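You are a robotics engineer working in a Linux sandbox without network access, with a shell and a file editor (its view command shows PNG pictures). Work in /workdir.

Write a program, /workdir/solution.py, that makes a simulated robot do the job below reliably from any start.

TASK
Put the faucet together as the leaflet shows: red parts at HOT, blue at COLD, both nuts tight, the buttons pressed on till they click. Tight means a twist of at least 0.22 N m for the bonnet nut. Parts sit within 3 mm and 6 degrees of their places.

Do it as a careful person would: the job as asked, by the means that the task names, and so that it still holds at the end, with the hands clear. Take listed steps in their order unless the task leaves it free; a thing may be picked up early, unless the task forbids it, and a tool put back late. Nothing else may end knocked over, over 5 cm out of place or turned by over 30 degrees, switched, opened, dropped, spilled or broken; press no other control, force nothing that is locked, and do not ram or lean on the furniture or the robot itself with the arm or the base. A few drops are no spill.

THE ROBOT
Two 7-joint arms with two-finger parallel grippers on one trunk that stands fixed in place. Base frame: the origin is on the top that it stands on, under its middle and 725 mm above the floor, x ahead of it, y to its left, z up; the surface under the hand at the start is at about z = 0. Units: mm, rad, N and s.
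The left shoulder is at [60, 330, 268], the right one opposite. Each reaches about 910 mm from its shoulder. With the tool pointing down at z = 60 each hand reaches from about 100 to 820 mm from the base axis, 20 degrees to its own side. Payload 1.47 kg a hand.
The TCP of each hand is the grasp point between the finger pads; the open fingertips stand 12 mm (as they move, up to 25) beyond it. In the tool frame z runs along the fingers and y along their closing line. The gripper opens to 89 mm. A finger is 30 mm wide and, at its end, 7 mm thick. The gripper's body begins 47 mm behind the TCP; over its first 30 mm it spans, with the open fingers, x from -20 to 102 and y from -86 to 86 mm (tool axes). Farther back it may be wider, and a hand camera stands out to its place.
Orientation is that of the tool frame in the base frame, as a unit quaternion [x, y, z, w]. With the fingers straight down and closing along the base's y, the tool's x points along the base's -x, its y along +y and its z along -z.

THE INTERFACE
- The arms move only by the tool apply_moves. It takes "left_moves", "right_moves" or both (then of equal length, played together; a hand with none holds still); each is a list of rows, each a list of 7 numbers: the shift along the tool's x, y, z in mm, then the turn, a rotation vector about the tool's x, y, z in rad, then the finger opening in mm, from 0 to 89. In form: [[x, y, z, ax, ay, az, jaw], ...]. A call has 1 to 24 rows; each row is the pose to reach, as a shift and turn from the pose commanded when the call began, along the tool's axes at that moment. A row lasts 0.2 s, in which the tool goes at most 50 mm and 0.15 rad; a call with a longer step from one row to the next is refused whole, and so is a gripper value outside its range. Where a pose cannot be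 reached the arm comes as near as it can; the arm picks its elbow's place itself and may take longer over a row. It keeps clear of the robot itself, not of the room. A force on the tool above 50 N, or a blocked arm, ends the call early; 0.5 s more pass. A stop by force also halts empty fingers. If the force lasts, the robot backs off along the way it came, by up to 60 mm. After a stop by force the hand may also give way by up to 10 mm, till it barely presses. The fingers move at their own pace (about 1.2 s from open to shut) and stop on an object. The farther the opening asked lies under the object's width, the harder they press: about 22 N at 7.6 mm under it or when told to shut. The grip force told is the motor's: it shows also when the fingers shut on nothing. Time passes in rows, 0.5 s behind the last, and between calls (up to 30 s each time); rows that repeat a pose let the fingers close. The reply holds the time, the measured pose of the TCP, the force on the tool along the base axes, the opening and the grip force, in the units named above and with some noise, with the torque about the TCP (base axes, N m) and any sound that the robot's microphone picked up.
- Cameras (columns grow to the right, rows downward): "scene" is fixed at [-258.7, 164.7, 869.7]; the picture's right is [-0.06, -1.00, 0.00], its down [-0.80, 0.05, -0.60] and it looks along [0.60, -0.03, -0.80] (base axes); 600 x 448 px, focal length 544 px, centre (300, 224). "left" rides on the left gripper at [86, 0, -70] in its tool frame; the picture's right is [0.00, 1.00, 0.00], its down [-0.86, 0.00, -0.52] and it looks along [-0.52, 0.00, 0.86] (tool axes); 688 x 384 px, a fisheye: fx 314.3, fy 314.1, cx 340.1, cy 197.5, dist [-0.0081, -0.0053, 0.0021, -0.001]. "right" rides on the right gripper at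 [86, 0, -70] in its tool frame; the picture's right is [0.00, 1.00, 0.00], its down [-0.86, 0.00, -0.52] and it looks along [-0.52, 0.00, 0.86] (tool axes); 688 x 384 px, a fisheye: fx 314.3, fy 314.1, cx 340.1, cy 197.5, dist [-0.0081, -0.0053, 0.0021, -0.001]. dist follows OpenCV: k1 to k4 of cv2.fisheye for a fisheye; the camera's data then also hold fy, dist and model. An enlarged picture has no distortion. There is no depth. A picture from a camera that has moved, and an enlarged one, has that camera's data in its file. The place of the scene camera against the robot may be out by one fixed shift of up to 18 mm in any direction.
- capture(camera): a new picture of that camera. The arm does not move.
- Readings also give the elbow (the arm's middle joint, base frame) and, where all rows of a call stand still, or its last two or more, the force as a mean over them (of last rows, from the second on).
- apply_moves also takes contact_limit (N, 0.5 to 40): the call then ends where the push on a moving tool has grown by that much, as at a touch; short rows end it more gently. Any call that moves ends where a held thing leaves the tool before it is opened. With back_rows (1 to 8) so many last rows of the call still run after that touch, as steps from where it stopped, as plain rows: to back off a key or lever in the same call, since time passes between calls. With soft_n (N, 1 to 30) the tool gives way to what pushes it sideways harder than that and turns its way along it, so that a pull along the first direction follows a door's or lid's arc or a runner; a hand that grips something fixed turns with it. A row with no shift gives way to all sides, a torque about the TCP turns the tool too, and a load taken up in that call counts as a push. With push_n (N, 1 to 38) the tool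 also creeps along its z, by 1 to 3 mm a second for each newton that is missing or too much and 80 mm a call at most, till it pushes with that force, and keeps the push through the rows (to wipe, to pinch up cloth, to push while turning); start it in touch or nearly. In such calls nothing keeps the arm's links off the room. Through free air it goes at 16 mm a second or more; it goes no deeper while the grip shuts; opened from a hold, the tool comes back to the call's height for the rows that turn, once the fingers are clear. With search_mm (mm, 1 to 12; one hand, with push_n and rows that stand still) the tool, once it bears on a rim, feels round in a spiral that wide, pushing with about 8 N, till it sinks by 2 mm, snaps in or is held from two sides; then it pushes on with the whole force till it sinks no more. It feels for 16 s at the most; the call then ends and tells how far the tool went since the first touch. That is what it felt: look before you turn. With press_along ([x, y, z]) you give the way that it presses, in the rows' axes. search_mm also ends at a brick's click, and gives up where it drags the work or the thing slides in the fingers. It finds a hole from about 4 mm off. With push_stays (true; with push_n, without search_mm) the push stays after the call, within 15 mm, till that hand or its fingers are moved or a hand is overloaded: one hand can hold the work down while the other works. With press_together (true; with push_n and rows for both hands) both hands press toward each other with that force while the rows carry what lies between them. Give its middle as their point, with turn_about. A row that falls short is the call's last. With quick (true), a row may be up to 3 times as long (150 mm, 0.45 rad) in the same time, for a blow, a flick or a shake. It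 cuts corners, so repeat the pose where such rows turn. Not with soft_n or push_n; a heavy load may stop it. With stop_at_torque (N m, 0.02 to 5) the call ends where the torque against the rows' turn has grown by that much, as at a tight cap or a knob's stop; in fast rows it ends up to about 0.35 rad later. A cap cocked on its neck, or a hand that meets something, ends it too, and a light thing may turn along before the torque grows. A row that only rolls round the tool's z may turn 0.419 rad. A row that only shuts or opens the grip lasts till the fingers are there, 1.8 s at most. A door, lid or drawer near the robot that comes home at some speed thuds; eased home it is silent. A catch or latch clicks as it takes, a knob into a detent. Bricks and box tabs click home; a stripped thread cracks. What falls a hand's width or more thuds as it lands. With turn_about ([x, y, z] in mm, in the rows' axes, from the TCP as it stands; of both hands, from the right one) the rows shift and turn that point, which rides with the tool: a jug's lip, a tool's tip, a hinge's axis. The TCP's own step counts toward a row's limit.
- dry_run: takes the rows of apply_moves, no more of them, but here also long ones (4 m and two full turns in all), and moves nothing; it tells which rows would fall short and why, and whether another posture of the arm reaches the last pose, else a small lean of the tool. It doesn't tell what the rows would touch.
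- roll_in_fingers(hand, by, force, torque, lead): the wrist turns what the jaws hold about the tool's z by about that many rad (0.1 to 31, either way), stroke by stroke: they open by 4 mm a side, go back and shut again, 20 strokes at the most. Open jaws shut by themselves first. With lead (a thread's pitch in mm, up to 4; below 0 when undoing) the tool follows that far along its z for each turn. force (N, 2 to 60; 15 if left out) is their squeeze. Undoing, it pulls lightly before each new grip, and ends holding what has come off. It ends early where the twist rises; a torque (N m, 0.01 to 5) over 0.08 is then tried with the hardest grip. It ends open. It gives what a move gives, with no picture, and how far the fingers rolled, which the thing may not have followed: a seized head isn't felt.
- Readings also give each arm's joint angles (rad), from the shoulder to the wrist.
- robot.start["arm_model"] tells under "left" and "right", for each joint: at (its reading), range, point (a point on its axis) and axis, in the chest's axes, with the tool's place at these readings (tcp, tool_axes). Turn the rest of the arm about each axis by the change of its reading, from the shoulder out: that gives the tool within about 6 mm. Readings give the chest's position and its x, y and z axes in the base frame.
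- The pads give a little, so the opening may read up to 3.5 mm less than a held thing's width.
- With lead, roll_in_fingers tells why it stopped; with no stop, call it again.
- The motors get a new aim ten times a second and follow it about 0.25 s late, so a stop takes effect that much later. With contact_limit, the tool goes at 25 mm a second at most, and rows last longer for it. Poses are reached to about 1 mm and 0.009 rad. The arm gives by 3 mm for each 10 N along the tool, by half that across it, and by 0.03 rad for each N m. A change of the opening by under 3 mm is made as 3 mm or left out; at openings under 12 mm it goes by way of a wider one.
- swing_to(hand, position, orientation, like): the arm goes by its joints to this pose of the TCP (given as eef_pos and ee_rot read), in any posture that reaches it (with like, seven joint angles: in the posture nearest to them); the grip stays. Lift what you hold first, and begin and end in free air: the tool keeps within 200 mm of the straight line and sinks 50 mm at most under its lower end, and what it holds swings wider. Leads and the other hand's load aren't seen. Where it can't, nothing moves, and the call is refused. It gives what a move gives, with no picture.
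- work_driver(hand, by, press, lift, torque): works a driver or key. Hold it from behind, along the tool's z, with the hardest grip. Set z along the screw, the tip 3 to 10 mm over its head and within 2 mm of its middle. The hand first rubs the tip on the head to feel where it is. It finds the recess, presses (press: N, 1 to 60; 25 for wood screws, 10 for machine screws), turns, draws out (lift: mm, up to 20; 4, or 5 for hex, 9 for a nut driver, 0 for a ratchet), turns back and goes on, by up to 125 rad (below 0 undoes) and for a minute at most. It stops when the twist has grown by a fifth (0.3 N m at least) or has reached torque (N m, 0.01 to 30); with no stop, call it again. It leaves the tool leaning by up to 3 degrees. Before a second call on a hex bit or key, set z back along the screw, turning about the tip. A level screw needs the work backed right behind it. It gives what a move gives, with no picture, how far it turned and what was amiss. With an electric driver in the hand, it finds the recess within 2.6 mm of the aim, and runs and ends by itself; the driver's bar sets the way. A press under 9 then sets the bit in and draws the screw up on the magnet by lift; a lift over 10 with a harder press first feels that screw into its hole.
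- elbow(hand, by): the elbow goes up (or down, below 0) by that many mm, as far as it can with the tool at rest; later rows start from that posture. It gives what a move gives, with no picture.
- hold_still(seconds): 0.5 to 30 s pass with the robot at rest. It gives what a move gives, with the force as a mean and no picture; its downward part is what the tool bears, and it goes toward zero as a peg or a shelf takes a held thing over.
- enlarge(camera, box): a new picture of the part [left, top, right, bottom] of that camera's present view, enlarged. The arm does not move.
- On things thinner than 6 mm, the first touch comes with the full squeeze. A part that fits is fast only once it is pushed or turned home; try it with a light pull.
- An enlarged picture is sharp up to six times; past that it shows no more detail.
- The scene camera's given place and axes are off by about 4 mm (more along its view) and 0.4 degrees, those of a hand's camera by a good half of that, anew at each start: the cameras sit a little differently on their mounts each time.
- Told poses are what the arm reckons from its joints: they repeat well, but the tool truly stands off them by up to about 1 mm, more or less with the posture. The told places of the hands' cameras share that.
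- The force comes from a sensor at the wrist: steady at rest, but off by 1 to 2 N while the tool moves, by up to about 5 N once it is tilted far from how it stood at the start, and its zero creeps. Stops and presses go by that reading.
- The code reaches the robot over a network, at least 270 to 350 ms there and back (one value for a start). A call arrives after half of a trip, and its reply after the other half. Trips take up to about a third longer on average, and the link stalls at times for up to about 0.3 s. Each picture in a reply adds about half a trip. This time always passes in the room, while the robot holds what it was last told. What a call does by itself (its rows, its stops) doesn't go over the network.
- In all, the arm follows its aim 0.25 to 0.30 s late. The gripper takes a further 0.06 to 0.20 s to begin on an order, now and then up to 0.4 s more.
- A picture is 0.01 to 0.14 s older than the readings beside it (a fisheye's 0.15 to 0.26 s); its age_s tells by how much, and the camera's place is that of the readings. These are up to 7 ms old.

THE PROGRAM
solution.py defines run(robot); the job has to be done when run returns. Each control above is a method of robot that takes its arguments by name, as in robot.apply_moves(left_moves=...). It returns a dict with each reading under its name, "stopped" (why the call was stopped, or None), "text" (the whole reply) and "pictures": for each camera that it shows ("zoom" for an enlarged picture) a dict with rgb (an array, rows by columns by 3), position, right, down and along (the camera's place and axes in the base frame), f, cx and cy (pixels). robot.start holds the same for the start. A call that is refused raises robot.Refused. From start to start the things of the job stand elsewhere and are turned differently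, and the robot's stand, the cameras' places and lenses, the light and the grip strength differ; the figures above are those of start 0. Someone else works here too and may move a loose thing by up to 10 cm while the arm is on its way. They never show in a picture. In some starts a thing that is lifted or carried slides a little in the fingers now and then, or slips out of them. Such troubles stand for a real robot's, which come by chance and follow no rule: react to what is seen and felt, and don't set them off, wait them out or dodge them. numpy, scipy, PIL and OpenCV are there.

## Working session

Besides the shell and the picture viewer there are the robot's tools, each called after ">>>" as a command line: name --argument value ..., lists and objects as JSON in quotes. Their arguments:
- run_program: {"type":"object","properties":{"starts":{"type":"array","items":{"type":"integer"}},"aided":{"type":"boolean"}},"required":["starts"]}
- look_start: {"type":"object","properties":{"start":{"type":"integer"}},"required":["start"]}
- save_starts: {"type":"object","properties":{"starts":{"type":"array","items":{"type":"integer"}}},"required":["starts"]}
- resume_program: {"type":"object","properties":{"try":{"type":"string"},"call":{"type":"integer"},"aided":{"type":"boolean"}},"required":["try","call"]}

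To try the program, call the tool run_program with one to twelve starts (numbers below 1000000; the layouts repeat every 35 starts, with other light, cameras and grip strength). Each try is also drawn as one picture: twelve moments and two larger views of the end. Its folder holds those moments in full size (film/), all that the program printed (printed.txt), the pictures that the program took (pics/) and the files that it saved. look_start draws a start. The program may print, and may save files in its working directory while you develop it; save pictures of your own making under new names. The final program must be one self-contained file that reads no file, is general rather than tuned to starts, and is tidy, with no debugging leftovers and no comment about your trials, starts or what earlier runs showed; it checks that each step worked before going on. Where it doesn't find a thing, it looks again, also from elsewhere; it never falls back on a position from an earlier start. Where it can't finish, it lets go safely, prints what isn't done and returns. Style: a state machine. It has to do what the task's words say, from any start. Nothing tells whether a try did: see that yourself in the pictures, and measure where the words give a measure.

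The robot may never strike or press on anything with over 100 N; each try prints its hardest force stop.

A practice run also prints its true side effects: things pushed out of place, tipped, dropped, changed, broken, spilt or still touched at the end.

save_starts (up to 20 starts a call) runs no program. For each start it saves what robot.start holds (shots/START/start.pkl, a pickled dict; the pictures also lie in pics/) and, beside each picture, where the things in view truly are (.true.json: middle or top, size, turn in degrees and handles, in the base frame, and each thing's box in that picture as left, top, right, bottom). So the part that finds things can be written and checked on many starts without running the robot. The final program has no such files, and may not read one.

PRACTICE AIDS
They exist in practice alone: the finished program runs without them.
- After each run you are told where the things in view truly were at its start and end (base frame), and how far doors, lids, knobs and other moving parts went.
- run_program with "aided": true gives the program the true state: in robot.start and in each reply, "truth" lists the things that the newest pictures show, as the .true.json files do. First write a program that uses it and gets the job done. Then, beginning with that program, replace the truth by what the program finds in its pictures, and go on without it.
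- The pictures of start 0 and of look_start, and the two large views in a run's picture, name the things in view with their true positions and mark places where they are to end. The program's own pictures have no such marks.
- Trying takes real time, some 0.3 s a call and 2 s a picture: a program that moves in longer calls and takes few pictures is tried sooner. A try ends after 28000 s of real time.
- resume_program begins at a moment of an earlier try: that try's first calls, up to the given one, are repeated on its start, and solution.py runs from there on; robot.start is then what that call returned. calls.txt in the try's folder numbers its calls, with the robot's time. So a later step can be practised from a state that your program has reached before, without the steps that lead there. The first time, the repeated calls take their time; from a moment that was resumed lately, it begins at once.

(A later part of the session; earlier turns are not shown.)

```bash
cd /workdir/dev; cat p6_arm.py p7_bench.py
```

```text
# --------------------------------------------------------------------------
# An arm with its gripper and camera
# --------------------------------------------------------------------------

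class Setback(Exception):
    """A step went otherwise than planned."""


class Dropped(Setback):
    """The part has left the fingers."""


class Arm:
    def __init__(self, robot, name, sign):
        self.robot, self.name, self.sign = robot, name, sign
        self.chain = Chain(robot.start["arm_model"][name], np.array(robot.start["chest position"], float), sign)
        self.held = self.in_hand = self.held_width = self.faucet = None
        self.parked = False
        self.heard = ""
        self.read(robot.start)
        self.aim, self.jaw = self.tool, self.width
        self.lens = robot.start["pictures"][name]
        self.mount = self.tool.inverse().carrying(Pose(self.lens["position"], camera_axes(self.lens)))
        self.mount_error = np.zeros(6)

    def read(self, reply):
        self.tool = Pose(reply[f"{self.name}_eef_pos"], Rotation.from_quat(reply[f"{self.name}_ee_rot"]).as_matrix())
        self.joints = np.array(reply[f"{self.name}_joint angles"], float)
        self.width = float(reply[f"{self.name}_width"])
        self.heard += " ".join(line for line in reply.get("text", "").splitlines() if line.startswith("heard"))
        log_reply(self, reply)  #dev

    def arrive(self, reply, goal):
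        """Takes in the reply to a move; tells whether the tool got there."""
        self.read(reply)
        self.parked = False
        there = not reply["stopped"] and goal is not None and np.linalg.norm(self.tool.origin - goal.origin) < 4 and (
            np.linalg.norm(rotvec(goal.axes.T @ self.tool.axes)) < 0.05)
        self.aim = goal if there else self.tool
        if self.held and self.jaw == 0 and self.width < 0.6 * self.held_width:
            raise Dropped(f"the {self.held} left the fingers")
        return there

    def swing(self, goal, joints):
        note("swing", self.name, goal.origin, np.degrees([yaw_of(goal.axes), math.pi - goal.tilt()]))  #dev
        reply = self.robot.swing_to(hand=self.name, position=goal.origin.tolist(), like=joints.tolist(),
                                    orientation=Rotation.from_matrix(goal.axes).as_quat().tolist())
        if not self.arrive(reply, goal):
            raise Setback(f"the {self.name} arm's swing ended short: {reply['stopped']}")

    def rows(self, poses):
        back = self.aim.inverse()
        return [[*step.origin.tolist(), *rotvec(step.axes).tolist(), float(self.jaw)]
                for step in map(back.carrying, poses)]

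    def follow(self, poses, **options):
        """Goes through the poses; tells whether it reached the last."""
        while poses:
            part, poses = poses[:24], poses[24:]
            note("move", self.name, part[-1].origin, self.jaw, options)  #dev
            reply = self.robot.apply_moves(**{f"{self.name}_moves": self.rows(part)}, **options)
            if not self.arrive(reply, None if "push_n" in options else part[-1]):
                return False
        return True

    def way(self, goal, step=30.0, start=None):
        """Poses along the straight line to the goal."""
        start = start or self.aim
        shift, rotation = goal.origin - start.origin, rotvec(goal.axes @ start.axes.T)
        count = max(1, math.ceil(max(np.linalg.norm(shift) / step, np.linalg.norm(rotation) / 0.12)))
        return [start.turned(rotation * k / count, start.origin).moved(shift * k / count) for k in range(1, count + 1)]

    def go(self, goal, step=30.0, **options):
        return self.follow(self.way(goal, step), **options)

    def grip(self, jaw):
        if jaw == 0 or abs(jaw - self.width) >= 3:
            self.jaw = jaw
            self.follow([self.aim])

    def let_go(self):
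        self.held = None
        self.grip(float(np.clip(self.width + PLAY, 22, 89)))

    def push(self, force, rows=3, **options):
        """Presses straight down."""
        if self.aim.axes[2, 2] > -0.99:
            options["press_along"] = (-self.aim.axes[2]).tolist()
        self.follow([self.aim] * rows, push_n=force, **options)

    def screw(self, by, **options):
        """Turns what lies between the jaws along its thread; tells whether the twist rose and ended it."""
        reply = self.robot.roll_in_fingers(hand=self.name, by=by, force=20, lead=math.copysign(THREAD_LEAD, by), **options)
        self.held = None
        self.arrive(reply, None)
        self.jaw = self.width
        note("turned", reply["stopped"], "|", [line for line in reply["text"].splitlines() if "rolled" in line])  #dev
        return "twist" in (reply["stopped"] or "")

    def posture(self, goal):
        return self.chain.posture(goal.origin, goal.axes)

    def links(self, joints):
        """The middles of balls that fill the arm from the shoulder on, and the tool's pose."""
        points, axes, tcp, tool_axes = self.chain.forward(joints)
        inward = -self.sign * axes[1]
        balls = [np.linspace(points[1] + 60 * inward, points[2], 4), np.linspace(points[3], points[4], 7),
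                 points[3] + np.outer((40, -40), axes[3]), points[5] + np.outer((30, -30), axes[5])]
        return np.vstack(balls), Pose(tcp, tool_axes)

    def clearance(self, room, joints, width, load=None):
        """The least gap between the room's solids and the arm, the hand or the points of its load."""
        (_, *balls), tool = self.links(joints)
        points = hand_points(round(width))
        gaps = room.distances(np.vstack([balls, tool.world(points if load is None else np.vstack([points, load]))]))
        return min(gaps[:len(balls)].min() - LINK_RADIUS, gaps[len(balls):].min())

    def load(self):
        return self.in_hand.world(self.held.kind.shape.points[::3]) if self.held else None

    def solids(self, joints):
        balls, tool = self.links(joints)
        balls = np.vstack([balls, tool.world([[0, 0, -20], [0, 0, -100], [0, 0, -200], [60, 0, -90]])])
        return [column(ball, LINK_RADIUS, ball[2] + LINK_RADIUS, ball[2] - LINK_RADIUS) for ball in balls]

    def foot(self):
        return column(self.chain.shoulder, 64, 200)

    def view(self, picture):
        return corrected_view(picture, self.tool.axes, self.mount_error)

    def capture(self):
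        return self.view(self.robot.capture(camera=self.name)["pictures"][self.name])

    def enlarge(self, point, half):
        """A picture of the surroundings of a point."""
        camera = self.tool.carrying(self.mount)
        wide = View(self.lens, camera.origin, camera.axes)
        reach = int(np.clip(half * wide.scale(point), 24, 190))
        x, y = np.clip(wide.project(point), reach, wide.size - reach).astype(int).tolist()
        picture = self.robot.enlarge(camera=self.name, box=[x - reach, y - reach, x + reach, y + reach])["pictures"]["zoom"]
        log_zoom(self, picture, point)  #dev
        return picture

    def zoom(self, point, half):
        """An enlarged view, and the mask of the fingers in it."""
        view = self.view(self.enlarge(point, half))
        return view, self.fingers_in(view)

    def fingers_in(self, view):
        canvas = np.zeros(view.rgb.shape[:2], np.uint8)
        for piece in finger_pieces(self.width):
            fill_hull(canvas, view.project(self.tool.world(piece)), 1)
        return cv2.dilate(canvas, np.ones((7, 7)))


def corrected_view(picture, tool_axes, error):
    """The view of a camera that sits off its told place by a shift and a turn in the tool's axes."""
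    return View(picture, picture["position"] + tool_axes @ error[:3], turn(tool_axes @ error[3:6]) @ camera_axes(picture))


def calibrate(sightings, faucet):
    """The camera's mounting error and the faucet's frame that suit the sightings of the seats, or None."""
    def misses(values):
        frame = Frame([*values[6:8], 0.0], values[8])
        found = []
        for picture, tool_axes, side, pixel in sightings:
            view, seat = corrected_view(picture, tool_axes, values), frame.world([0, side * SEAT_OFFSET, SEAT_TOP])
            found.extend((view.project(seat) - pixel) / view.scale(seat) / 0.2)
        return np.concatenate([found, values[:3] / 2.5, values[3:6] / 0.005])

    fit = least_squares(misses, [0] * 6 + [*faucet.origin[:2], faucet.yaw], loss="soft_l1",
                        x_scale=[1] * 3 + [0.005] * 3 + [1, 1, 0.01])
    note("calibrate", fit.x[:3], fit.x[3:6] * 1000, fit.x[6:8], np.degrees(fit.x[8]), 0.2 * fit.fun[:-6])  #dev
    agreeing = np.sum(np.linalg.norm(fit.fun[:-6].reshape(-1, 2), axis=1) < 3)
    return (fit.x[:6], Frame([*fit.x[6:8], 0.0], fit.x[8])) if agreeing >= 7 else None


# --------------------------------------------------------------------------
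# What is known of the bench
# --------------------------------------------------------------------------

class Kind:
    """How a kind of part is gripped, and the heights of its foot on the way to its place.

    grip and floor are heights on the part: the pads' middle, and the lowest place for the fingertips.
    It enters at entry, comes to rest at rest and ends at home, turned by one of spins against the faucet.
    There the fingertips can feel its top when they are open by straddle."""

    def __init__(self, name, count, grip, floor, entry, rest, home, spins, straddle):
        self.name, self.shape, self.count, self.grip, self.floor = name, SHAPES[name], count, grip, floor
        self.entry, self.rest, self.home, self.spins, self.straddle = entry, rest, home, spins, straddle
        self.gripped = self.shape.points if name == "handle" else self.shape.pieces[-1][1]


STEM_TOP = 125.0
CARTRIDGE = Kind("cartridge", 2, 60, 42, SEAT_TOP, 56.2, 56.2, (QUARTER, -QUARTER), 0)
NUT = Kind("nut", 2, 7, 2, STEM_TOP, 76.8, 72.6, around(4), 27)
HANDLE = Kind("handle", 2, 15, 2, STEM_TOP, 96.0, 96.0, around(4), 15)
BUTTON = Kind("button", 2, 6, 2, STEM_TOP, 120.8, 120.0, around(24), 0)
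ROD = Kind("rod", 1, 76, 45, TUBE_TOP, 56.0, 56.0, around(12), 0)
KINDS = (CARTRIDGE, NUT, HANDLE, BUTTON, ROD)


class Part:
    def __init__(self, kind, paint, pose, level=0.0, sleeved=False):
        self.kind, self.paint, self.pose, self.level = kind, paint, pose, level
        self.looks = SHAPES["rod in sleeve"] if sleeved else kind.shape
        self.lettered = self.has_room = False

    def __str__(self):
        return f"{self.paint or ''} {self.kind.name}".strip()

    def middle(self):
        return self.pose.world(self.kind.shape.middle)

    def upright(self):
        return self.pose.tilt() < 0.2

    def engaged(self):
        """Whether it sits in or on its place, short of home."""
        return BOARD_TOP < self.level < self.kind.home + 12

    def level_axis(self):
        """Whether it stands on its foot or on its head."""
        return math.sin(self.pose.tilt()) < 0.2

    def solids(self, margin):
        pieces = [self.pose.world(points) for _, points in self.kind.shape.pieces]
        if self.kind is HANDLE and self.level_axis():
            frame, top = Frame(at_height(self.pose.origin, 0), bearing(self.pose.axes[:, 0])), np.vstack(pieces)[:, 2].max()
            return [Solid(frame, (0, 0), half, top + 1, radius + margin)
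                    for half, radius in (((0, 0), 12), ((22, 0), 7), ((0, 22), 7))]
        return [column(p.mean(0), np.linalg.norm((p - p.mean(0))[:, :2], axis=1).max() + margin, p[:, 2].max() + 1)
                for p in ([np.vstack(pieces)] if self.kind is HANDLE else pieces[-3:])]


class Step:
    """One part to be put in place, on the HOT or COLD side or (the rod) between them."""

    def __init__(self, kind, side, label):
        self.kind, self.side, self.label = kind, side, label
        self.paint = {"HOT": "red", "COLD": "blue"}[label] if kind in (CARTRIDGE, BUTTON) else None
        self.setbacks, self.shunned = 0, []

    def __str__(self):
        return f"{self.paint or ''} {self.kind.name} at {self.label}".strip()

    def place(self, faucet, z):
        return faucet.world([0 if self.side else ROD_BEHIND, self.side * SEAT_OFFSET, z])

    def result(self, faucet):
        return Part(self.kind, self.paint, Pose(self.place(faucet, self.kind.home), faucet.axes))

    def takes(self, part):
        return part.kind is self.kind and part.paint == self.paint


class Bench:
    def __init__(self, faucet, leaflet, block, looks):
        self.faucet, self.leaflet, self.block = faucet, leaflet, block
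        self.loose, self.placed, self.strangers = [], [], []
        self.rod_in_sleeve = True
        self.back = faucet.local(leaflet.world([[-LEAFLET_HALF[0], side * LEAFLET_HALF[1], 0] for side in (1, -1)]))[:, 0].min()
        self.points = np.dstack([*np.meshgrid(GRID_X, GRID_Y, indexing="ij"), np.zeros((len(GRID_X), len(GRID_Y)))])
        table = plan_view(looks, lambda look: look.table, 0.0, np.nanmax)
        gaps = Room(self.furniture() + self.wall()).distances(self.points.reshape(-1, 3)).reshape(table.shape)
        self.bare = (table > 0.5) & (gaps > 0)
        self.unseen = self.open_ground()

    def open_ground(self):
        return (self.faucet.local_grid()[0] > self.back) & (GRID_X[:, None] > -60)

    def board(self):
        return Solid(self.faucet, BOARD_MIDDLE, np.add(BOARD_HALF, 1), BOARD_TOP)

    def wooden(self):
        return [self.board(), Solid(self.block, (0, 0), np.add(BLOCK_HALF, 4), BLOCK_TOP)]

    def stand(self):
        return Solid(self.leaflet, (0, 0), np.add(LEAFLET_HALF, 12), LEAFLET_TOP + 10, lean=LEAFLET_LEAN)

    def wall(self):
        return [Solid(self.faucet, (self.back - 1000, 0), (1000, 3000), 3000)]

    def furniture(self):
        return TRUNK + self.wooden() + [self.stand()] + faucet_solids(self.faucet)

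    def solids(self):
        sleeve = [column(self.block.world([*BLOCK_ROD, 0]), 12, 41)]
        placed = [solid for part in self.placed for solid in part.solids(0.5)]
        return self.furniture() + self.wall() + sleeve + self.strangers + placed

    def levels(self, view, pixel):
        """The places at which a thing at this pixel may lie: on the table, the board or the block."""
        tops = [Room([solid]) for solid in self.wooden()]
        places = [at_height(view.on_level(pixel, level + 10), level) for level in (0.0, BOARD_TOP, BLOCK_TOP)]
        found = [place for place, top in zip(places[1:], tops) if top.distances([place - 5 * UP])[0] < 0]
        return found + [places[0]] * bool(Room(self.wooden()).distances([places[0]])[0] > -15)

    def note_rod(self):
        looks = SHAPES["rod in sleeve"]
        pose = looks.resting(np.eye(3), self.block.world([*BLOCK_ROD, BLOCK_TOP]))
        self.loose.append(Part(ROD, None, pose, BLOCK_TOP, sleeved=True))

    def lacks(self):
        return [kind for kind in KINDS if sum(part.kind is kind for part in self.loose + self.placed) < kind.count]

    def note_stranger(self, view, pixel):
        """Keeps the hand away from a thing of unknown height that shows at a pixel."""
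        if Room(self.furniture()).distances([view.on_level(pixel, 0.0)])[0] > 50 and len(self.strangers) < 24:
            self.strangers += [column(view.on_level(pixel, z), 35, z + 25) for z in (40, 105, 170)]

    def free_places(self, room, shoulder, hint):
        """Bare spots of the table within easy reach, the roomiest and nearest to the hint first."""
        spots = self.points[::5, ::5][ndimage.binary_erosion(self.bare, iterations=12)[::5, ::5]]
        gaps = np.minimum(room.distances(spots + 5 * UP), room.distances(spots + 90 * UP))
        cost = 0.5 * np.linalg.norm(spots[:, :2] - hint[:2], axis=1) + 5 * np.maximum(110 - gaps, 0)
        cost += 3 * np.maximum(np.abs(np.linalg.norm(spots[:, :2] - shoulder[:2], axis=1) - 460) - 110, 0)
        cost += 3 * np.maximum(200 - spots[:, 0], 0)
        places = []
        for spot in spots[np.argsort(cost)]:
            if len(places) < 8 and all(apart(spot, place) > 70 for place in places):
                places.append(spot)
        return places

    def spot(self, look, feet):
        """Pixels of blobs that may be loose parts, each with the (kind, paint) that it could be and its area."""
        view = look.view
        never = Room(TRUNK + feet + [self.stand()]).shade(view)
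        faucet = Room(faucet_solids(self.faucet) + [s for part in self.placed for s in part.solids(3)] + [
            Solid(self.faucet, (LABEL_AHEAD, side * SEAT_OFFSET), np.add(LABEL_HALF, 4), BOARD_TOP, bottom=BOARD_TOP)
            for side in (1, -1)] + [column(self.block.world([*BLOCK_ROD, 0]), 16, 85, BLOCK_TOP)]).shade(view)
        wood = cv2.dilate(Room(self.wooden()).shade(view).astype(np.uint8), np.ones((5, 5))) > 0
        calm = cv2.medianBlur(np.clip(80 * look.value, 0, 255).astype(np.uint8), 31) / 80
        odd = (np.abs(look.value - calm) > 0.3 * calm) & look.seen & ~wood
        classes = [(look.red, 50, [(CARTRIDGE, "red"), (BUTTON, "red")]),
                   (look.blue, 50, [(CARTRIDGE, "blue"), (BUTTON, "blue")]),
                   (look.brass, 200, [(NUT, None)]),
                   (look.white & ~wood, 200, [(HANDLE, None), (NUT, None)])]
        if not self.rod_in_sleeve:
            classes.append((odd, 40, [(ROD, None)]))
        blobs = []
        for mask, least, kinds in classes:
            mask = cv2.morphologyEx((mask & ~never & ~faucet).astype(np.uint8), cv2.MORPH_CLOSE, np.ones((5, 5)))
            count, _, stats, pixels = cv2.connectedComponentsWithStats(mask)
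            for (_, _, width, height, area), pixel in zip(stats[1:], pixels[1:]):
                place = view.on_level(pixel, 10.0)
                scale = view.scale(place)
                if (least < area / scale ** 2 < 6000 and max(width, height) / scale < 120 and view.shows(pixel, 8)
                        and view.rays(pixel)[2] < -0.55 and self.faucet.local(place)[0] > self.back):
                    blobs.append((pixel, kinds, area / scale ** 2))
        pixels = view.project(self.points)
        shown = sample((look.seen & ~never & ~faucet & ~wood).astype(np.uint8), pixels) > 0
        self.unseen &= ~(shown & view.shows(pixels, 20) & (unit(self.points - view.position)[..., 2] < -0.65))
        return blobs

    def knows(self, view, pixel):
        for part in self.loose:
            ends = view.project(part.pose.world(np.linspace(0, part.kind.shape.height, 6)[:, None] * UP))
            if np.linalg.norm(ends - pixel, axis=1).min() < (part.kind.shape.radius + 7) * view.scale(part.pose.origin):
                return True
        return False

    def next_sight(self, hint, spread):
        """The middle of the likeliest ground that hasn't been seen, or None."""
        weight = np.exp(-np.sum((self.points[..., :2] - hint[:2]) ** 2, -1) / spread ** 2) + 0.01 * near(self.faucet.origin, 600)
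        gain = ndimage.gaussian_filter(self.unseen * weight, 15) * self.unseen
        if gain.max() < 0.002:
            return None
        place = self.points[np.unravel_index(np.argmax(gain), gain.shape)]
        self.unseen &= ~near(place, 40)
        return place
```

```bash
cd /workdir/dev; cat p8_plan.py
```

```text
# --------------------------------------------------------------------------
# Moving the arms through the room
# --------------------------------------------------------------------------

CRUISE, HOVER = 180.0, 188.0


def lowest(tool, width):
    """The height of the hand's lowest point; the body counts as lower than it is."""
    return min(tool.world(np.vstack(finger_pieces(width)))[:, 2].min(), tool.world(HAND_BODY)[:, 2].min() - 5)


def fits(arm, room, tool, width, gap):
    """The arm's clearance with the tool at a pose, or None if it is under the gap or the pose is out of reach."""
    if room.distances(tool.world(hand_points(round(width)))).min() < gap:
        return None
    joints = arm.posture(tool)
    clearance = None if joints is None else arm.clearance(room, joints, width)
    return clearance if clearance is not None and clearance >= gap else None


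def waypoints(arm, goal):
    """Poses in free air through which a way to the goal may lead."""
    shoulder, poses, twists = arm.chain.shoulder, [], []
    for end in (arm.tool, goal):
        outward, reach = bearing(end.origin - shoulder), apart(end.origin, shoulder)
        twists.append(wrap(yaw_of(end.axes) - outward))
        poses += [Pose(at_height(shoulder + radius * heading(outward), z), end.axes)
                  for radius in {reach, np.clip(reach, 300, 600)} for z in (240, 310, 430) if z > end.origin[2] + 15]
    return poses + [Pose(at_height(shoulder + radius * heading(outward), z), pointing_down(outward + np.mean(twists)))
                    for outward in arm.sign * np.radians(np.arange(-100, 81, 30))
                    for radius, z in ((280, 300), (280, 460), (420, 460), (540, 300))]


class Roadmap:
    """Postures between an arm's present one (the first) and a goal (the last), with the swings that join them."""

    def __init__(self, arm, room, goal):
        self.arm, self.room, self.load = arm, room, arm.load()
        nodes = [(pose, arm.posture(pose)) for pose in waypoints(arm, goal)]
        self.nodes = [(arm.tool, arm.joints), *(node for node in nodes if node[1] is not None), (goal, arm.posture(goal))]
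        self.ends = [(pose, joints, arm.clearance(room, joints, arm.width, self.load))
                     for pose, joints in (self.nodes[0], self.nodes[-1])]
        self.barred = set()

    def length(self, a, b):
        return np.abs((self.nodes[a][1] - self.nodes[b][1]) * [1, 1, 1, 1, 0.6, 0.6, 0.3]).max()

    def clear(self, a, b, gap):
        """Whether a swing keeps the gap and stays high, except where it sets out or arrives."""
        arm, count = self.arm, 2 + int(self.length(a, b) / 0.05)
        for joints in np.linspace(self.nodes[a][1], self.nodes[b][1], count)[1:]:
            tool = arm.links(joints)[1]
            low = lowest(tool, arm.width) if self.load is None else tool.world(self.load)[:, 2].min()
            if low < CRUISE and min(apart(tool.origin, pose.origin) for pose, _, _ in self.ends) > 110:
                return False
            slack = min(start - 2 + 60 * np.abs(joints - posture)[:6].max() for _, posture, start in self.ends)
            if arm.clearance(self.room, joints, arm.width, self.load) < min(gap, slack):
                return False
        return True

    def route(self, first, gap):
        """The numbers of the nodes on the shortest clear way to the goal, or None."""
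        last, reached, queue = len(self.nodes) - 1, set(), [(0.0, 0.0, [first])]
        while queue:
            _, cost, path = heapq.heappop(queue)
            if path[-1] in reached or len(path) > 1 and not self.clear(*path[-2:], gap):
                continue
            if path[-1] == last:
                return path
            reached.add(path[-1])
            for node in set(range(1, last + 1)) - reached:
                if (path[-1], node) not in self.barred:
                    total = cost + 0.6 + self.length(path[-1], node)
                    heapq.heappush(queue, (total + (node != last) * (0.6 + self.length(node, last)), total, path + [node]))
        return None


class Mover:
    """Takes one arm at a time about the bench and keeps the other out of its way."""

    def __init__(self, robot, arms, bench):
        self.robot, self.arms, self.bench = robot, arms, bench

    def other(self, arm):
        return self.arms[arm is self.arms[0]]

    def room(self, without=None, extra=()):
        loose = [solid for part in self.bench.loose if part is not without for solid in part.solids(3)]
        return Room([*self.bench.solids(), *(arm.foot() for arm in self.arms), *loose, *extra])

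    def swing_along(self, arm, goal):
        """Tells whether the arm found a way to the goal."""
        other = self.other(arm)
        if arm.posture(goal) is None:
            return False
        roadmap, at = Roadmap(arm, self.room(extra=other.solids(other.joints)), goal), 0
        while len(roadmap.barred) < 3:
            path = roadmap.route(at, 20) or roadmap.route(at, 6)
            if path is None:
                break
            for node in path[1:]:
                try:
                    arm.swing(*roadmap.nodes[node])
                except self.robot.Refused:
                    roadmap.barred.add((at, node))
                    break
                at = node
            else:
                return True
        return False

    def parking_places(self, arm, busy):
        """Places at which an arm can wait, those that leave the most room to the busy solids first."""
        room, rival, options = self.room(), Room(busy), []
        for yaw in arm.sign * np.radians([70, 50, 30, 10, -10, -25, 100]):
            place = Pose(at_height(arm.chain.shoulder + 300 * heading(yaw), 420), pointing_down(yaw))
            gap = fits(arm, room, place, 89, 0)
            if gap is not None:
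                options.append((min(gap, 60) + min(arm.clearance(rival, arm.posture(place), 89), 100), place))
        return [place for _, place in sorted(options, key=lambda option: -round(option[0]))]

    def park(self, arm, places):
        """Takes the arm to the first of the places that it can get to, and strikes out those it tried."""
        while places:
            if self.swing_along(arm, places.pop(0)):
                arm.parked = True
                return

    def travel(self, arm, goal):
        other, joints = self.other(arm), arm.posture(goal)
        if joints is None:
            raise Setback(f"the place is out of the {arm.name} arm's reach")
        busy = arm.solids(joints)
        places = self.parking_places(other, busy)
        if not other.parked or other.clearance(Room(busy), other.joints, 89) < 40:
            self.park(other, places)
        for _ in range(3):
            if self.swing_along(arm, goal):
                return
            self.park(other, places)
        raise Setback(f"there is no clear way for the {arm.name} arm")

    def rise(self, arm, height):
        """Lifts the hand straight up till it and its load are at the height, or as far as there is room."""
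        low = arm.aim.world(arm.load())[:, 2].min() if arm.held else lowest(arm.aim, arm.width)
        room = self.room()
        gap = min(2.0, arm.clearance(room, arm.joints, arm.width) - 2)
        for share in (1.0, 0.7, 0.4) if height > low + 3 else ():
            goal = arm.aim.moved(share * (height - low) * UP)
            if all(fits(arm, room, pose, arm.width, gap) is not None for pose in arm.way(goal)):
                arm.go(goal, step=25)
                return

    def vantage(self, place, preferred):
        """An arm and a pose of its tool from which its camera has a wide view of the place, or None."""
        room, options = self.room(), []
        for arm in self.arms:
            outward = bearing(place - arm.chain.shoulder)
            for yaw, lean, distance in itertools.product(outward + around(8), (0.0, 0.3, 0.55), (340, 430)):
                axes = pointing_down(yaw, LOOK_DOWN + lean)
                origin = place - distance * axes @ arm.mount.axes[:, 2] - axes @ arm.mount.origin
                cost = 3 * lean + distance / 200 + 0.1 * abs(wrap(yaw - outward)) + 0.3 * (arm is not preferred)
                options.append((cost + self.trespass(arm, origin) / 20, arm, Pose(origin, axes)))
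        options.sort(key=lambda option: option[0])
        return next(((arm, tool) for _, arm, tool in options if fits(arm, room, tool, 89, 30) is not None), None)

    def trespass(self, arm, point):
        """A cost for working close to the other arm's shoulder."""
        return 0.25 * max(0.0, 280 - apart(point, self.other(arm).chain.shoulder))


# --------------------------------------------------------------------------
# Choosing grips
# --------------------------------------------------------------------------

LOOK_DOWN = math.radians(31.2)
BITE, PLAY = 15.0, 11.0


def lie_of(part):
    """The yaw to which a part's grips refer."""
    return bearing(part.pose.axes[:, 0 if part.level_axis() else 2])


class Grasp:
    """A way to take a part: the hand's yaw against the part, its pitch and its shift across the pads."""

    def __init__(self, arm, part, yaw, pitch, shift):
        self.arm, self.part, self.yaw, self.pitch, self.shift = arm, part, yaw, pitch, shift
        axes = pointing_down(lie_of(part) + yaw, pitch)
        self.width = float(np.ptp(part.pose.world(part.kind.gripped) @ axes[:, 1]))
        self.opening = max(self.width + PLAY, 22.0)
        tips = part.pose.world(part.kind.grip * UP) + BITE * axes[:, 2] + shift * axes[:, 0]
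        floor = part.pose.origin[2] + part.kind.floor if part.upright() else part.level + 2
        lift = max(0.0, floor - tips[2] + 15 * abs(axes[2, 0]))
        self.tool = Pose(tips - max(tip_depth(self.width), tip_depth(self.opening)) * axes[:, 2] + lift * UP, axes)
        self.hover = self.gap = None

    def renewed(self):
        """The like grip on the part as it is now known to lie."""
        yaw = yaw_of(self.tool.axes) - lie_of(self.part)
        if not self.part.level_axis() or self.part.kind.shape.period:
            yaw -= wrap(yaw, QUARTER if self.part.level_axis() else math.pi)
        return Grasp(self.arm, self.part, yaw, self.pitch, self.shift)

    def direct(self):
        """Whether the part can go to its place in this grip."""
        return self.part.kind is ROD or self.part.upright() and self.pitch == 0 and self.shift == 0

    def in_hand(self, tool):
        """The part's pose in the tool's frame once the pads have squared it."""
        pose = tool.inverse().carrying(self.part.pose)
        point, axis = pose.world(self.part.kind.grip * UP), pose.axes[:, 2]
        if abs(axis[1]) < 0.3:
            pose = pose.turned(np.cross(axis, unit(axis * [1, 0, 1])), point)
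        if self.part.kind is not HANDLE and not self.part.lettered:
            pose = pose.turned(wrap(bearing(pose.axes[1]), QUARTER) * pose.axes[:, 2], point)
        return pose.moved([0, -point[1], 0])

    def approach(self, room, least):
        """Finds a straight way in from free air that keeps at least that gap; tells whether there is one."""
        self.hover, self.gap = None, fits(self.arm, room, self.tool, self.opening, least)
        if self.gap is None or lowest(self.tool, self.width) < self.part.level * (self.part.level <= BOARD_TOP) + 1.5:
            return False
        start, self.gap = self.gap, least
        for lean in dict.fromkeys((self.pitch / 2, self.pitch, 0.0, self.pitch + 0.35, self.pitch - 0.35)):
            back, gap = -pointing_down(yaw_of(self.tool.axes), lean)[:, 2], start
            for distance in range(22, 200, 22):
                pose = self.tool.moved(distance * back)
                gap = min(gap, fits(self.arm, room, pose, self.opening, self.gap) or -np.inf)
                if gap <= self.gap:
                    break
                if distance > 150 or distance > 60 and room.distances(pose.world(hand_points(round(self.opening)))).min() > 20:
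                    self.hover, self.gap = pose, gap
                    break
            if self.hover is not None and (self.gap > min(start - 1, 6) or self.part.level > 0):
                break
        return self.hover is not None


def grasps(arm, part):
    yaws = around(2 if not part.level_axis() else 4 if part.kind.shape.period else 24)
    if part.level > BOARD_TOP or part.looks is not part.kind.shape:
        slants = [(0, 0)]
    elif part.upright():
        slants = [*itertools.product((0, 8, -8, 15, -15, 30, -30), (0, 7, -7)), (45, 0), (60, 0)]
    else:
        slants = [(pitch, 0) for pitch in range(-35, 70, 5)]
    return [Grasp(arm, part, yaw, math.radians(pitch), shift) for yaw in yaws for pitch, shift in slants]


def righted(part, closing):
    """The part's axes when turned about the closing line as far toward upright as one grip allows."""
    axes, tilt = part.pose.axes, part.pose.tilt()
    if tilt > 2.4:
        return [turn(side * QUARTER * closing) @ axes for side in (1, -1)]
    return [turn(unit(np.cross(axes[:, 2], UP) + 1e-9) * tilt) @ axes]


class Planner:
    """Finds grips that lead on to the part's place, or to a spot on the table where it can be gripped anew."""

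    def __init__(self, mover):
        self.mover, self.bench = mover, mover.bench

    def best_grasp(self, parts, step, busy_arm, least, extra=()):
        """The handiest grip on one of the parts; without a step, one for moving it aside."""
        options = []
        for part, arm in itertools.product(parts, self.mover.arms):
            room, place = self.mover.room(part, extra), part.pose.origin
            base = 3 * (arm is not busy_arm) + 40 * (not part.upright()) + self.mover.trespass(arm, place)
            base += 0.01 * abs(apart(place, arm.chain.shoulder) - 430)
            for grasp in grasps(arm, part):
                cost = base + 30 * (not grasp.direct()) + 12 * abs(grasp.pitch) + 0.3 * abs(grasp.shift)
                cost += 1.5 * abs(wrap(yaw_of(grasp.tool.axes) - bearing(place - arm.chain.shoulder)))
                cost += sum(20 + 30 * (np.linalg.norm(rotvec(failed.tool.axes.T @ grasp.tool.axes)) < 0.4)
                            for failed in (step.shunned if step else ())
                            if failed.arm is arm and apart(failed.tool.origin, place) < 50)
                options.append((cost, grasp, room))
        best, lowest_cost = None, np.inf
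        for cost, grasp, room in sorted(options, key=lambda option: option[0]):
            if cost < lowest_cost and grasp.approach(room, least):
                cost += 40 * math.exp(-grasp.gap / 5)
                if cost < lowest_cost and self.leads_on(grasp, step):
                    best, lowest_cost = grasp, cost
        note("grasp", best and (best.arm.name, str(best.part), best.tool.origin, np.degrees([yaw_of(best.tool.axes), best.pitch]), best.shift, round(float(best.gap), 1)))  #dev
        return best

    def leads_on(self, grasp, step):
        hold = grasp.arm, grasp.part, grasp.in_hand(grasp.tool), grasp.width
        return (self.placing(*hold, step) if step and grasp.direct() else self.resting_place(*hold)) is not None

    def placing(self, arm, part, in_hand, width, step):
        """The part's pose at its place that suits the arm best, or None."""
        kind, room, options = part.kind, self.mover.room(part), []
        for turned in (0.0, math.pi)[:1 + (part.paint == "red")] if part.lettered else kind.spins:
            goal = Pose(step.place(arm.faucet, kind.rest), spin(arm.faucet.yaw + turned))
            tool = goal.carrying(in_hand.inverse())
            gap = fits(arm, room, tool, width + PLAY, 0.5)
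            if gap is not None and fits(arm, room, tool.moved((HOVER - kind.rest) * UP), width, 10) is not None:
                wrist = abs(wrap(yaw_of(tool.axes) - bearing(tool.origin - arm.chain.shoulder)))
                options.append((8 * math.exp(-gap / 5) + (2 if kind is NUT else 0.5) * wrist, goal))
        return min(options, key=lambda option: option[0])[1] if options else None

    def resting_place(self, arm, part, in_hand, width):
        """The tool's pose that sets the part down on bare table, as near upright as it can, or None."""
        room, places = self.mover.room(part), None
        for axes in righted(part, part.pose.axes @ in_hand.axes[1]):
            tool = part.kind.shape.resting(axes, np.zeros(3)).carrying(in_hand.inverse())
            short = max(0.0, 1.5 - lowest(tool, width))
            if short > 7:
                continue
            places = places or self.bench.free_places(room, arm.chain.shoulder, part.middle())
            for place, change in itertools.product(places, sorted(wrap(around(8)), key=abs)):
                facing = bearing(place - arm.chain.shoulder) - yaw_of(tool.axes)
                turned = tool.turned((facing + change) * UP, np.zeros(3)).moved(place + short * UP)
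                if all(fits(arm, room, turned.moved(z * UP), width + PLAY, 12) is not None for z in (0, 60)):
                    return turned
        return None

    def hemmed_in(self, steps):
        """A loose part that the hand could hardly get at once the steps before its own are done, or None."""
        faucet = self.bench.faucet
        for part in self.bench.loose:
            before = list(itertools.takewhile(lambda step, part=part: not step.takes(part), steps))
            if not part.has_room and 0 < len(before) < len(steps) and apart(part.pose.origin, faucet.origin) < 190:
                part.has_room = True
                solids = [solid for step in before for solid in step.result(faucet).solids(0.5)]
                if self.best_grasp([part], None, None, 5.0, solids) is None:
                    return part
        return None
```

```bash
cd /workdir/dev; cat p9_job.py
```

```text
# --------------------------------------------------------------------------
# Taking stock of the loose parts
# --------------------------------------------------------------------------

def locate(part, view, hidden, place, reach):
    """Sets a resting part's pose by an enlarged view; returns the match, or None if the part isn't there."""
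    rests = part.looks.rests[1:] if part.looks is ROD.shape and part.level <= BOARD_TOP else part.looks.rests
    match = fit_resting(part.looks, part.paint, view, hidden, at_height(place, part.level), rests, reach)
    note("locate", part, match)  #dev
    if not match.credible(part.looks):
        return None
    part.pose = match.pose
    if part.kind is BUTTON and part.level_axis():
        middle = part.middle()
        yaw = read_letter(view, middle + BUTTON.shape.middle, part.paint)
        part.lettered = yaw is not None
        axes = spin(yaw) if part.lettered else turn([0.0, math.pi, 0.0])
        part.pose = BUTTON.shape.resting(axes, at_height(middle, part.level))
    return match


def identify(bench, arm, wide, pixel, kinds):
    """The part that shows at a pixel of the wide view, or None."""
    places = bench.levels(wide, pixel)
    if not places:
        return None
    long = kinds[0][0] is ROD
    view, hidden = arm.zoom(places[0] + 10 * UP, 90 if long else 62)
    found = []
    for (kind, paint), place in itertools.product(kinds, places):
        part = Part(kind, paint, None, place[2])
        match = locate(part, view, hidden, place, 40 if long else 25)
        if match:
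            found.append((match.score + 0.01 * kind.shape.size, part))
    return max(found, key=lambda item: item[0])[1] if found else None


def take_stock(bench, arm, look, feet):
    """Adds the things in the arm's wide view to those that are known."""
    for pixel, kinds, area in bench.spot(look, feet):
        if bench.knows(look.view, pixel):
            continue
        part = identify(bench, arm, look.view, pixel, kinds) if area < 2400 else None
        if part is None and kinds[0][1] and area > 1000:
            bench.note_stranger(look.view, pixel)
            note("stranger", look.view.on_level(pixel, 40), area)  #dev
        elif part and all(apart(part.middle(), other.middle()) > 14 for other in bench.loose):
            bench.loose.append(part)
            note("found", part, part.middle(), round(math.degrees(part.pose.tilt())), round(area))  #dev


# --------------------------------------------------------------------------
# The job
# --------------------------------------------------------------------------

class Job:
    """Each state does its piece of the work and returns the next state; a Setback leads to recover."""

    STATIONS = ((330, 170, 540), (250, 170, 560), (430, 170, 560))
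    PATIENCE = 14
    TORQUES = (0.34, 0.34, 0.28)

    def __init__(self, robot):
        self.robot = robot
        self.arms = [Arm(robot, "left", 1), Arm(robot, "right", -1)]
        self.bench = self.mover = self.planner = self.steps = None
        self.arm = self.part = self.grasp = self.hint = None
        self.attempts, self.tight = 0, False

    @property
    def step(self):
        return self.steps[0]

    # ---- states that look

    def survey(self):
        """Finds the faucet, the leaflet, the block and the parts from above."""
        looks = [Colours(arm.view(arm.lens)) for arm in self.arms]
        for x, y, z in self.STATIONS:
            for arm in 2 * sorted(self.arms, key=lambda arm: arm.sign * arm.tool.origin[1]):
                axes = pointing_down(math.pi, LOOK_DOWN)
                station = Pose([x, arm.sign * y, z] - axes @ arm.mount.origin, axes)
                if np.linalg.norm(station.origin - arm.tool.origin) > 5:
                    with contextlib.suppress(self.robot.Refused):
                        arm.swing(station, arm.posture(station))
            looks += [Colours(arm.capture()) for arm in self.arms]
            faucet, hot = find_faucet(looks) or (None, None)
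            leaflet = faucet and find_leaflet(looks, faucet)
            block = faucet and find_block(looks, near(faucet.origin, 600) & ~near(faucet.world([*BOARD_MIDDLE, 0]), 120))
            if leaflet and block:
                break
        else:
            raise Setback("the faucet, its leaflet or the block isn't in sight")
        note("survey", faucet.origin, math.degrees(faucet.yaw), hot, block.origin, leaflet.origin)  #dev
        self.bench = Bench(faucet, leaflet, block, looks)
        self.mover = Mover(self.robot, self.arms, self.bench)
        self.planner = Planner(self.mover)
        sides = ((hot, "HOT"), (-hot, "COLD"))
        self.steps = [Step(kind, *side) for kind in KINDS[:-1] for side in sides] + [Step(ROD, 0, "the middle")]
        self.bench.note_rod()
        for arm, look in zip(self.arms, looks[-2:]):
            take_stock(self.bench, arm, look, [other.foot() for other in self.arms])
        return self.sight_seats

    def sight_seats(self):
        """Each arm finds the seats from several sides, and with them how its camera sits."""
        for arm in self.arms:
            if arm.faucet is None:
                self.arm = arm
                arm.mount_error, arm.faucet = self.seats_by(arm)
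                self.bench.faucet = arm.faucet
        self.look_round(lambda: not self.bench.lacks(), self.bench.faucet.origin, 350, 6)
        return self.choose

    def search(self):
        """Looks for the step's part, first where it was last."""
        bench = self.bench
        bench.unseen = bench.open_ground()
        hint = bench.faucet.origin if self.hint is None else self.hint
        if not self.look_round(lambda: any(map(self.step.takes, bench.loose)), hint, 200, 10):
            self.step.setbacks += 3
            raise Setback(f"the part for the {self.step} isn't in sight")
        return self.choose

    # ---- states that fetch a part

    def choose(self):
        """Picks out the next part and a grip on it."""
        if not self.steps or self.step.setbacks >= self.PATIENCE:
            return self.finish
        least = self.grasp_margin()
        hemmed = self.planner.hemmed_in(self.steps)
        self.grasp = hemmed and self.planner.best_grasp([hemmed], None, self.arm, least)
        if self.grasp:
            return self.pick
        parts = [part for part in self.bench.loose if self.step.takes(part)]
        if not parts:
            return self.search
        self.grasp = self.planner.best_grasp(parts, self.step, self.arm, least)
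        if self.grasp is None:
            self.forget(parts[0])
            raise Setback(f"there is no way to grip the {parts[0]}")
        return self.pick

    def pick(self):
        """Looks at the part from close by, grips it and lifts it."""
        grasp, step = self.grasp, self.step
        arm, part = self.arm, self.part = grasp.arm, grasp.part
        wanted = step if step.takes(part) else None
        arm.grip(grasp.opening)
        step.shunned.append(grasp)
        self.mover.travel(arm, grasp.hover)
        step.shunned.pop()
        if not part.engaged():
            self.sight_part(arm, part)
        grasp = self.grasp = grasp.renewed()
        if not grasp.approach(self.mover.room(part), self.grasp_margin() - 1) or not self.planner.leads_on(grasp, wanted):
            raise Setback(f"the {part} needs another grip")
        arm.grip(grasp.opening)
        way = arm.way(grasp.tool, 5, grasp.hover)
        reached = arm.follow(arm.way(way[1]) + way[2:] + [grasp.tool], contact_limit=6)
        self.forget(part)
        if not reached:
            step.shunned.append(grasp)
            arm.go(grasp.hover)
            raise Setback(f"the hand didn't get down to the {part}")
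        tool = arm.tool
        arm.grip(0)
        if not -4.5 < arm.width - grasp.width < 4 and not (part.kind is CARTRIDGE and 5 < arm.width < 12):
            arm.grip(grasp.opening)
            arm.go(grasp.hover)
            raise Setback(f"the fingers didn't close on the {part}")
        arm.held, arm.held_width, arm.in_hand = part, arm.width, grasp.in_hand(tool)
        self.attempts, self.tight = 0, False
        self.sight_grip(arm)
        if part.looks is not part.kind.shape:
            part.looks, self.bench.rod_in_sleeve = part.kind.shape, False
        arm.go(grasp.hover, step=15)
        self.mover.rise(arm, HOVER)
        return self.insert if wanted and grasp.direct() else self.set_down

    def set_down(self):
        """Puts the held part upright on a free spot, to be gripped anew."""
        arm, part = self.arm, self.part
        self.inspect(arm)
        tool = self.planner.resting_place(arm, part, arm.in_hand, arm.width)
        if tool is None:
            raise Setback(f"there is no place to set the {part} down")
        self.mover.travel(arm, tool.moved(60 * UP))
        arm.follow([tool.moved(z * UP) for z in (35, 20, 14, 11, 8, 6, 4, 2, 0, -1)], contact_limit=3)
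        pose, part.level = arm.tool.carrying(arm.in_hand), 0.0
        part.pose = part.kind.shape.resting(pose.axes, at_height(pose.world(part.kind.shape.middle), 0))
        arm.let_go()
        arm.go(arm.aim.moved(70 * UP), step=20)
        self.bench.loose.append(part)
        self.step.setbacks += 0.5
        return self.choose

    # ---- states that fit a part

    def insert(self):
        """Lowers the held part into or onto its place."""
        arm, kind = self.arm, self.step.kind
        self.attempts += 1
        self.line_up(arm)
        self.inspect(arm)
        tool = self.line_up(arm)
        entry = kind.entry - kind.rest
        heights = {*(entry + np.array([16, 12, 8, 5, 2.5, 0, -2, -4])), *np.arange(-5, 10, 2.0), *np.arange(9, entry, 3.5)}
        arm.go(tool.moved((entry + 20) * UP))
        arm.follow([tool.moved(z * UP) for z in sorted(heights, reverse=True)], contact_limit=4)
        note("excess", self.excess())  #dev
        arm.heard = ""
        if self.excess() > 1.5:
            arm.push(8, search_mm=4)
            note("excess after search", self.excess())  #dev
            if self.excess() < entry - 2:
                arm.go(Pose(arm.aim.origin, tool.axes), contact_limit=6)
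        if self.excess() > {NUT: 3.0, BUTTON: 2.0}.get(kind, 10.0):
            raise Setback(f"the {self.step} doesn't go down")
        self.part.pose = Pose(self.step.place(arm.faucet, kind.home), tool.axes @ arm.in_hand.axes)
        return {NUT: self.tighten, BUTTON: self.click}.get(kind, self.check)

    def tighten(self):
        """Runs the nut down its thread and twists it tight."""
        arm = self.arm
        arm.push(4, rows=2)
        centred = self.over_place(arm, NUT.rest + NUT.floor)
        if np.linalg.norm(centred.origin - arm.tool.origin) > 2 or arm.aim.tilt() < math.pi - 0.03:
            arm.let_go()
            arm.go(centred, step=3, contact_limit=6)
        self.tight = any(arm.screw(24, torque=torque) for torque in self.TORQUES)
        return self.check

    def loosen(self):
        """Runs a nut that is cocked or slack back off its thread, to be put on anew."""
        arm, part = self.arm, self.part
        arm.grip(2 * NUT.shape.radius + PLAY)
        arm.go(self.over_place(arm, part.level + NUT.floor), step=5, contact_limit=6)
        arm.screw(-24)
        arm.let_go()
        part.pose, part.level = Pose(self.step.place(arm.faucet, NUT.rest), part.pose.axes), NUT.rest
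        raise Setback(f"the {self.step} didn't get tight")

    def click(self):
        """Presses the button on."""
        self.press(self.arm, (9, 13))
        note("heard", self.arm.heard)  #dev
        return self.check

    def check(self):
        """Lets go of the part and feels whether it is home."""
        arm, step, part = self.arm, self.step, self.part
        kind = step.kind
        if arm.held:
            arm.let_go()
        self.mover.rise(arm, kind.home + kind.shape.height + 60)
        log_truth(arm, part, part.pose)  #dev
        excess = self.feel_top(arm)
        note("check", part, "felt", excess)  #dev
        if kind is BUTTON and excess is not None and abs(excess) < 5:
            self.press(arm, (12, 20))
            excess = min(excess, 0.0) if "snap" in arm.heard else excess
        self.mover.rise(arm, HOVER)
        if excess is None or excess < -4:
            self.hint = part.middle()
            raise Setback(f"the {step} isn't there")
        if excess < 1.7 and (self.tight or kind is not NUT):
            self.bench.placed.append(part)
            self.steps.pop(0)
            self.hint = None
            return self.choose
        part.pose, part.level = part.pose.moved(excess * UP), kind.home + excess
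        self.bench.loose.append(part)
        if kind is NUT and part.engaged():
            return self.loosen
        if kind is CARTRIDGE:
            part.pose = part.pose.turned(QUARTER * UP, part.pose.origin)
        raise Setback(f"the {step} sits {excess:.1f} mm high")

    # ---- states for trouble and for the end

    def after(self, setback):
        """The state that follows a setback."""
        print(f"Setback: {setback}.")
        if not self.steps:
            return self.finish
        arm, step = self.arm, self.step
        step.setbacks += 1
        if isinstance(setback, Dropped):
            self.hint, arm.held, arm.heard = arm.tool.carrying(arm.in_hand).origin, None, ""
            if step.takes(self.part) and apart(self.hint, step.place(arm.faucet, 0)) < 10:
                self.part.pose = step.result(arm.faucet).pose
                return self.check
        return self.recover if step.setbacks < self.PATIENCE else self.give_up

    def recover(self):
        """Gets the hand into free air and takes the step up again."""
        arm = self.arm
        if arm and arm.held:
            self.mover.rise(arm, HOVER)
            return self.insert if 0 < self.attempts < 3 else self.set_down
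        if arm:
            self.mover.rise(arm, 100)
        return self.choose if all(arm.faucet for arm in self.arms) else self.sight_seats

    def give_up(self):
        """Sets down what is still held: on a free spot, or else right below the hand."""
        arm = self.arm
        if arm and arm.held:
            with self.whatever_happens():
                self.mover.rise(arm, HOVER)
                self.set_down()
        if arm and arm.held:
            with self.whatever_happens():
                arm.go(Pose(at_height(arm.aim.origin, 0), arm.aim.axes), step=5, contact_limit=3)
            with self.whatever_happens():
                arm.let_go()
        return self.finish

    def finish(self):
        """Takes the hands clear and tells what is left to do."""
        for arm in self.arms if self.bench else ():
            other = self.mover.other(arm)
            with self.whatever_happens():
                if not arm.parked:
                    self.mover.rise(arm, HOVER)
                    self.mover.park(arm, self.mover.parking_places(arm, other.solids(other.joints)))
        if self.steps == []:
            print("The faucet is put together.")
        else:
            print("Not done:", ", ".join(map(str, self.steps or ["the whole faucet"])))

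    # ---- pieces of the states

    def whatever_happens(self):
        return contextlib.suppress(Setback, self.robot.Refused)

    def grasp_margin(self):
        return 1.5 if self.step.setbacks < 3 else -1.5

    def forget(self, part):
        self.bench.loose.remove(part)
        self.hint = part.middle()

    def seats_by(self, arm):
        """The error in the mount of the arm's camera, and the faucet's frame as that arm finds it."""
        faucet, room, sightings = self.bench.faucet, self.mover.room(), []
        outward = bearing(faucet.origin - arm.chain.shoulder)
        for yaw, height in ((135, 230), (45, 190), (-45, 230), (-135, 190), (-90, 230), (0, 190), (90, 230), (150, 190)):
            tool = Pose(faucet.world([0, 0, height]), pointing_down(outward + arm.sign * math.radians(yaw)))
            if fits(arm, room, tool, 89, 15) is None:
                continue
            self.mover.travel(arm, tool)
            picture = arm.enlarge(faucet.world([0, 0, SEAT_TOP]), 78)
            view = arm.view(picture)
            for side in (1, -1):
                bore = find_bore(view, faucet.world([0, side * SEAT_OFFSET, SEAT_TOP]), faucet.yaw)
                if bore is not None:
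                    sightings.append((picture, arm.tool.axes, side, view.project(bore)))
            found = len(sightings) >= 7 and calibrate(sightings, faucet)
            if found:
                return found
        raise Setback(f"the {arm.name} camera doesn't make out the seats")

    def look_round(self, content, hint, spread, looks):
        """Looks at unseen ground round the hint till content() holds."""
        bench = self.bench
        for _ in range(looks):
            place = None if content() else bench.next_sight(hint, spread)
            if place is None:
                break
            arm, tool = self.mover.vantage(place, self.arm) or (None, None)
            if arm:
                self.arm = arm
                self.mover.travel(arm, tool)
                arm.grip(89)
                look = Colours(arm.capture())
                block = bench.rod_in_sleeve and ROD in bench.lacks() and find_block([look], near(bench.block.origin, 150))
                if block:
                    bench.block = block
                    bench.note_rod()
                take_stock(bench, arm, look, [other.foot() for other in self.arms])
        return content()

    def sight_part(self, arm, part):
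        """Renews the pose of the part that the hand hovers over."""
        before = part.pose
        view, hidden = arm.zoom(part.middle(), part.kind.shape.size + 22)
        if not locate(part, view, hidden, part.middle(), 18):
            self.forget(part)
            raise Setback(f"the {part} is no longer where it was")
        if abs(part.pose.tilt() - before.tilt()) > 0.5:
            raise Setback(f"the {part} lies otherwise than it seemed")

    def sight_grip(self, arm):
        """Sees how the part has come to sit in the fingers, before it is lifted."""
        shape, expected = arm.held.looks, arm.tool.carrying(arm.in_hand)
        view, hidden = arm.zoom(expected.world(shape.middle), shape.size + 14)
        pose, support = fit_gripped(shape, view, hidden, arm.tool, arm.width, expected)
        note("gripped", support, (pose.origin - expected.origin) @ arm.tool.axes)  #dev
        if support > 0.55:
            arm.in_hand = arm.tool.inverse().carrying(pose)

    def inspect(self, arm):
        """Sees whether the part has slid in the fingers, and how."""
        part, former = arm.held, arm.tool.carrying(arm.in_hand)
        shape = part.kind.shape
        view, hidden = arm.zoom(former.world(shape.middle), shape.size + 14)
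        pivot = former.world(part.kind.grip * UP)
        part.pose = fit_carried(shape, part.paint, view, hidden, arm.tool, arm.width, former, pivot)
        log_truth(arm, part, part.pose)  #dev
        note("carried", (part.pose.world(part.kind.grip * UP) - pivot) @ arm.tool.axes, np.degrees(rotvec(part.pose.axes @ former.axes.T) @ arm.tool.axes))  #dev
        arm.in_hand = arm.tool.inverse().carrying(part.pose)

    def line_up(self, arm):
        """Brings the held part over its place; returns the tool's pose that puts it there."""
        goal = self.planner.placing(arm, arm.held, arm.in_hand, arm.width, self.step)
        if goal is None:
            self.attempts = 0
            raise Setback(f"the hand has no room at the {self.step}")
        tool = goal.carrying(arm.in_hand.inverse())
        hover = tool.moved((HOVER - self.step.kind.rest) * UP)
        if np.linalg.norm(hover.origin - arm.aim.origin) > 25 or np.linalg.norm(rotvec(hover.axes.T @ arm.aim.axes)) > 0.3:
            self.mover.travel(arm, hover)
        return tool

    def excess(self):
        """How far the held part is above the height at which it should come to rest."""
        return self.arm.tool.carrying(self.arm.in_hand).origin[2] - self.step.kind.rest

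    def over_place(self, arm, height):
        """The upright pose of the tool with the fingertips at a height over the step's place."""
        return Pose(self.step.place(arm.faucet, height + tip_depth(arm.width)), pointing_down(yaw_of(arm.aim.axes)))

    def feel_top(self, arm):
        """How far the top of the step's part is above its due height, or None if the fingertips meet nothing."""
        kind = self.step.kind
        arm.grip(kind.straddle)
        tool = self.over_place(arm, kind.home + kind.shape.height)
        arm.go(tool.moved(60 * UP))
        met = not arm.follow([tool.moved(z * UP) for z in (*range(55, 9, -5), *range(8, -6, -2))], contact_limit=3)
        return arm.tool.origin[2] - tool.origin[2] if met else None

    def press(self, arm, forces):
        """Presses with one force after the other till a snap is heard."""
        for force in forces:
            if "snap" not in arm.heard:
                arm.push(force, rows=4)


def run(robot):
    job = Job(robot)
    log_start(job)  #dev
    state = job.survey
    while state:
        note("STATE", getattr(state, "__name__", ""), job.steps and job.step)  #dev
        try:
            state = state()
        except (Setback, robot.Refused) as setback:
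            note("SETBACK", setback)  #dev
            state = job.after(setback)
```

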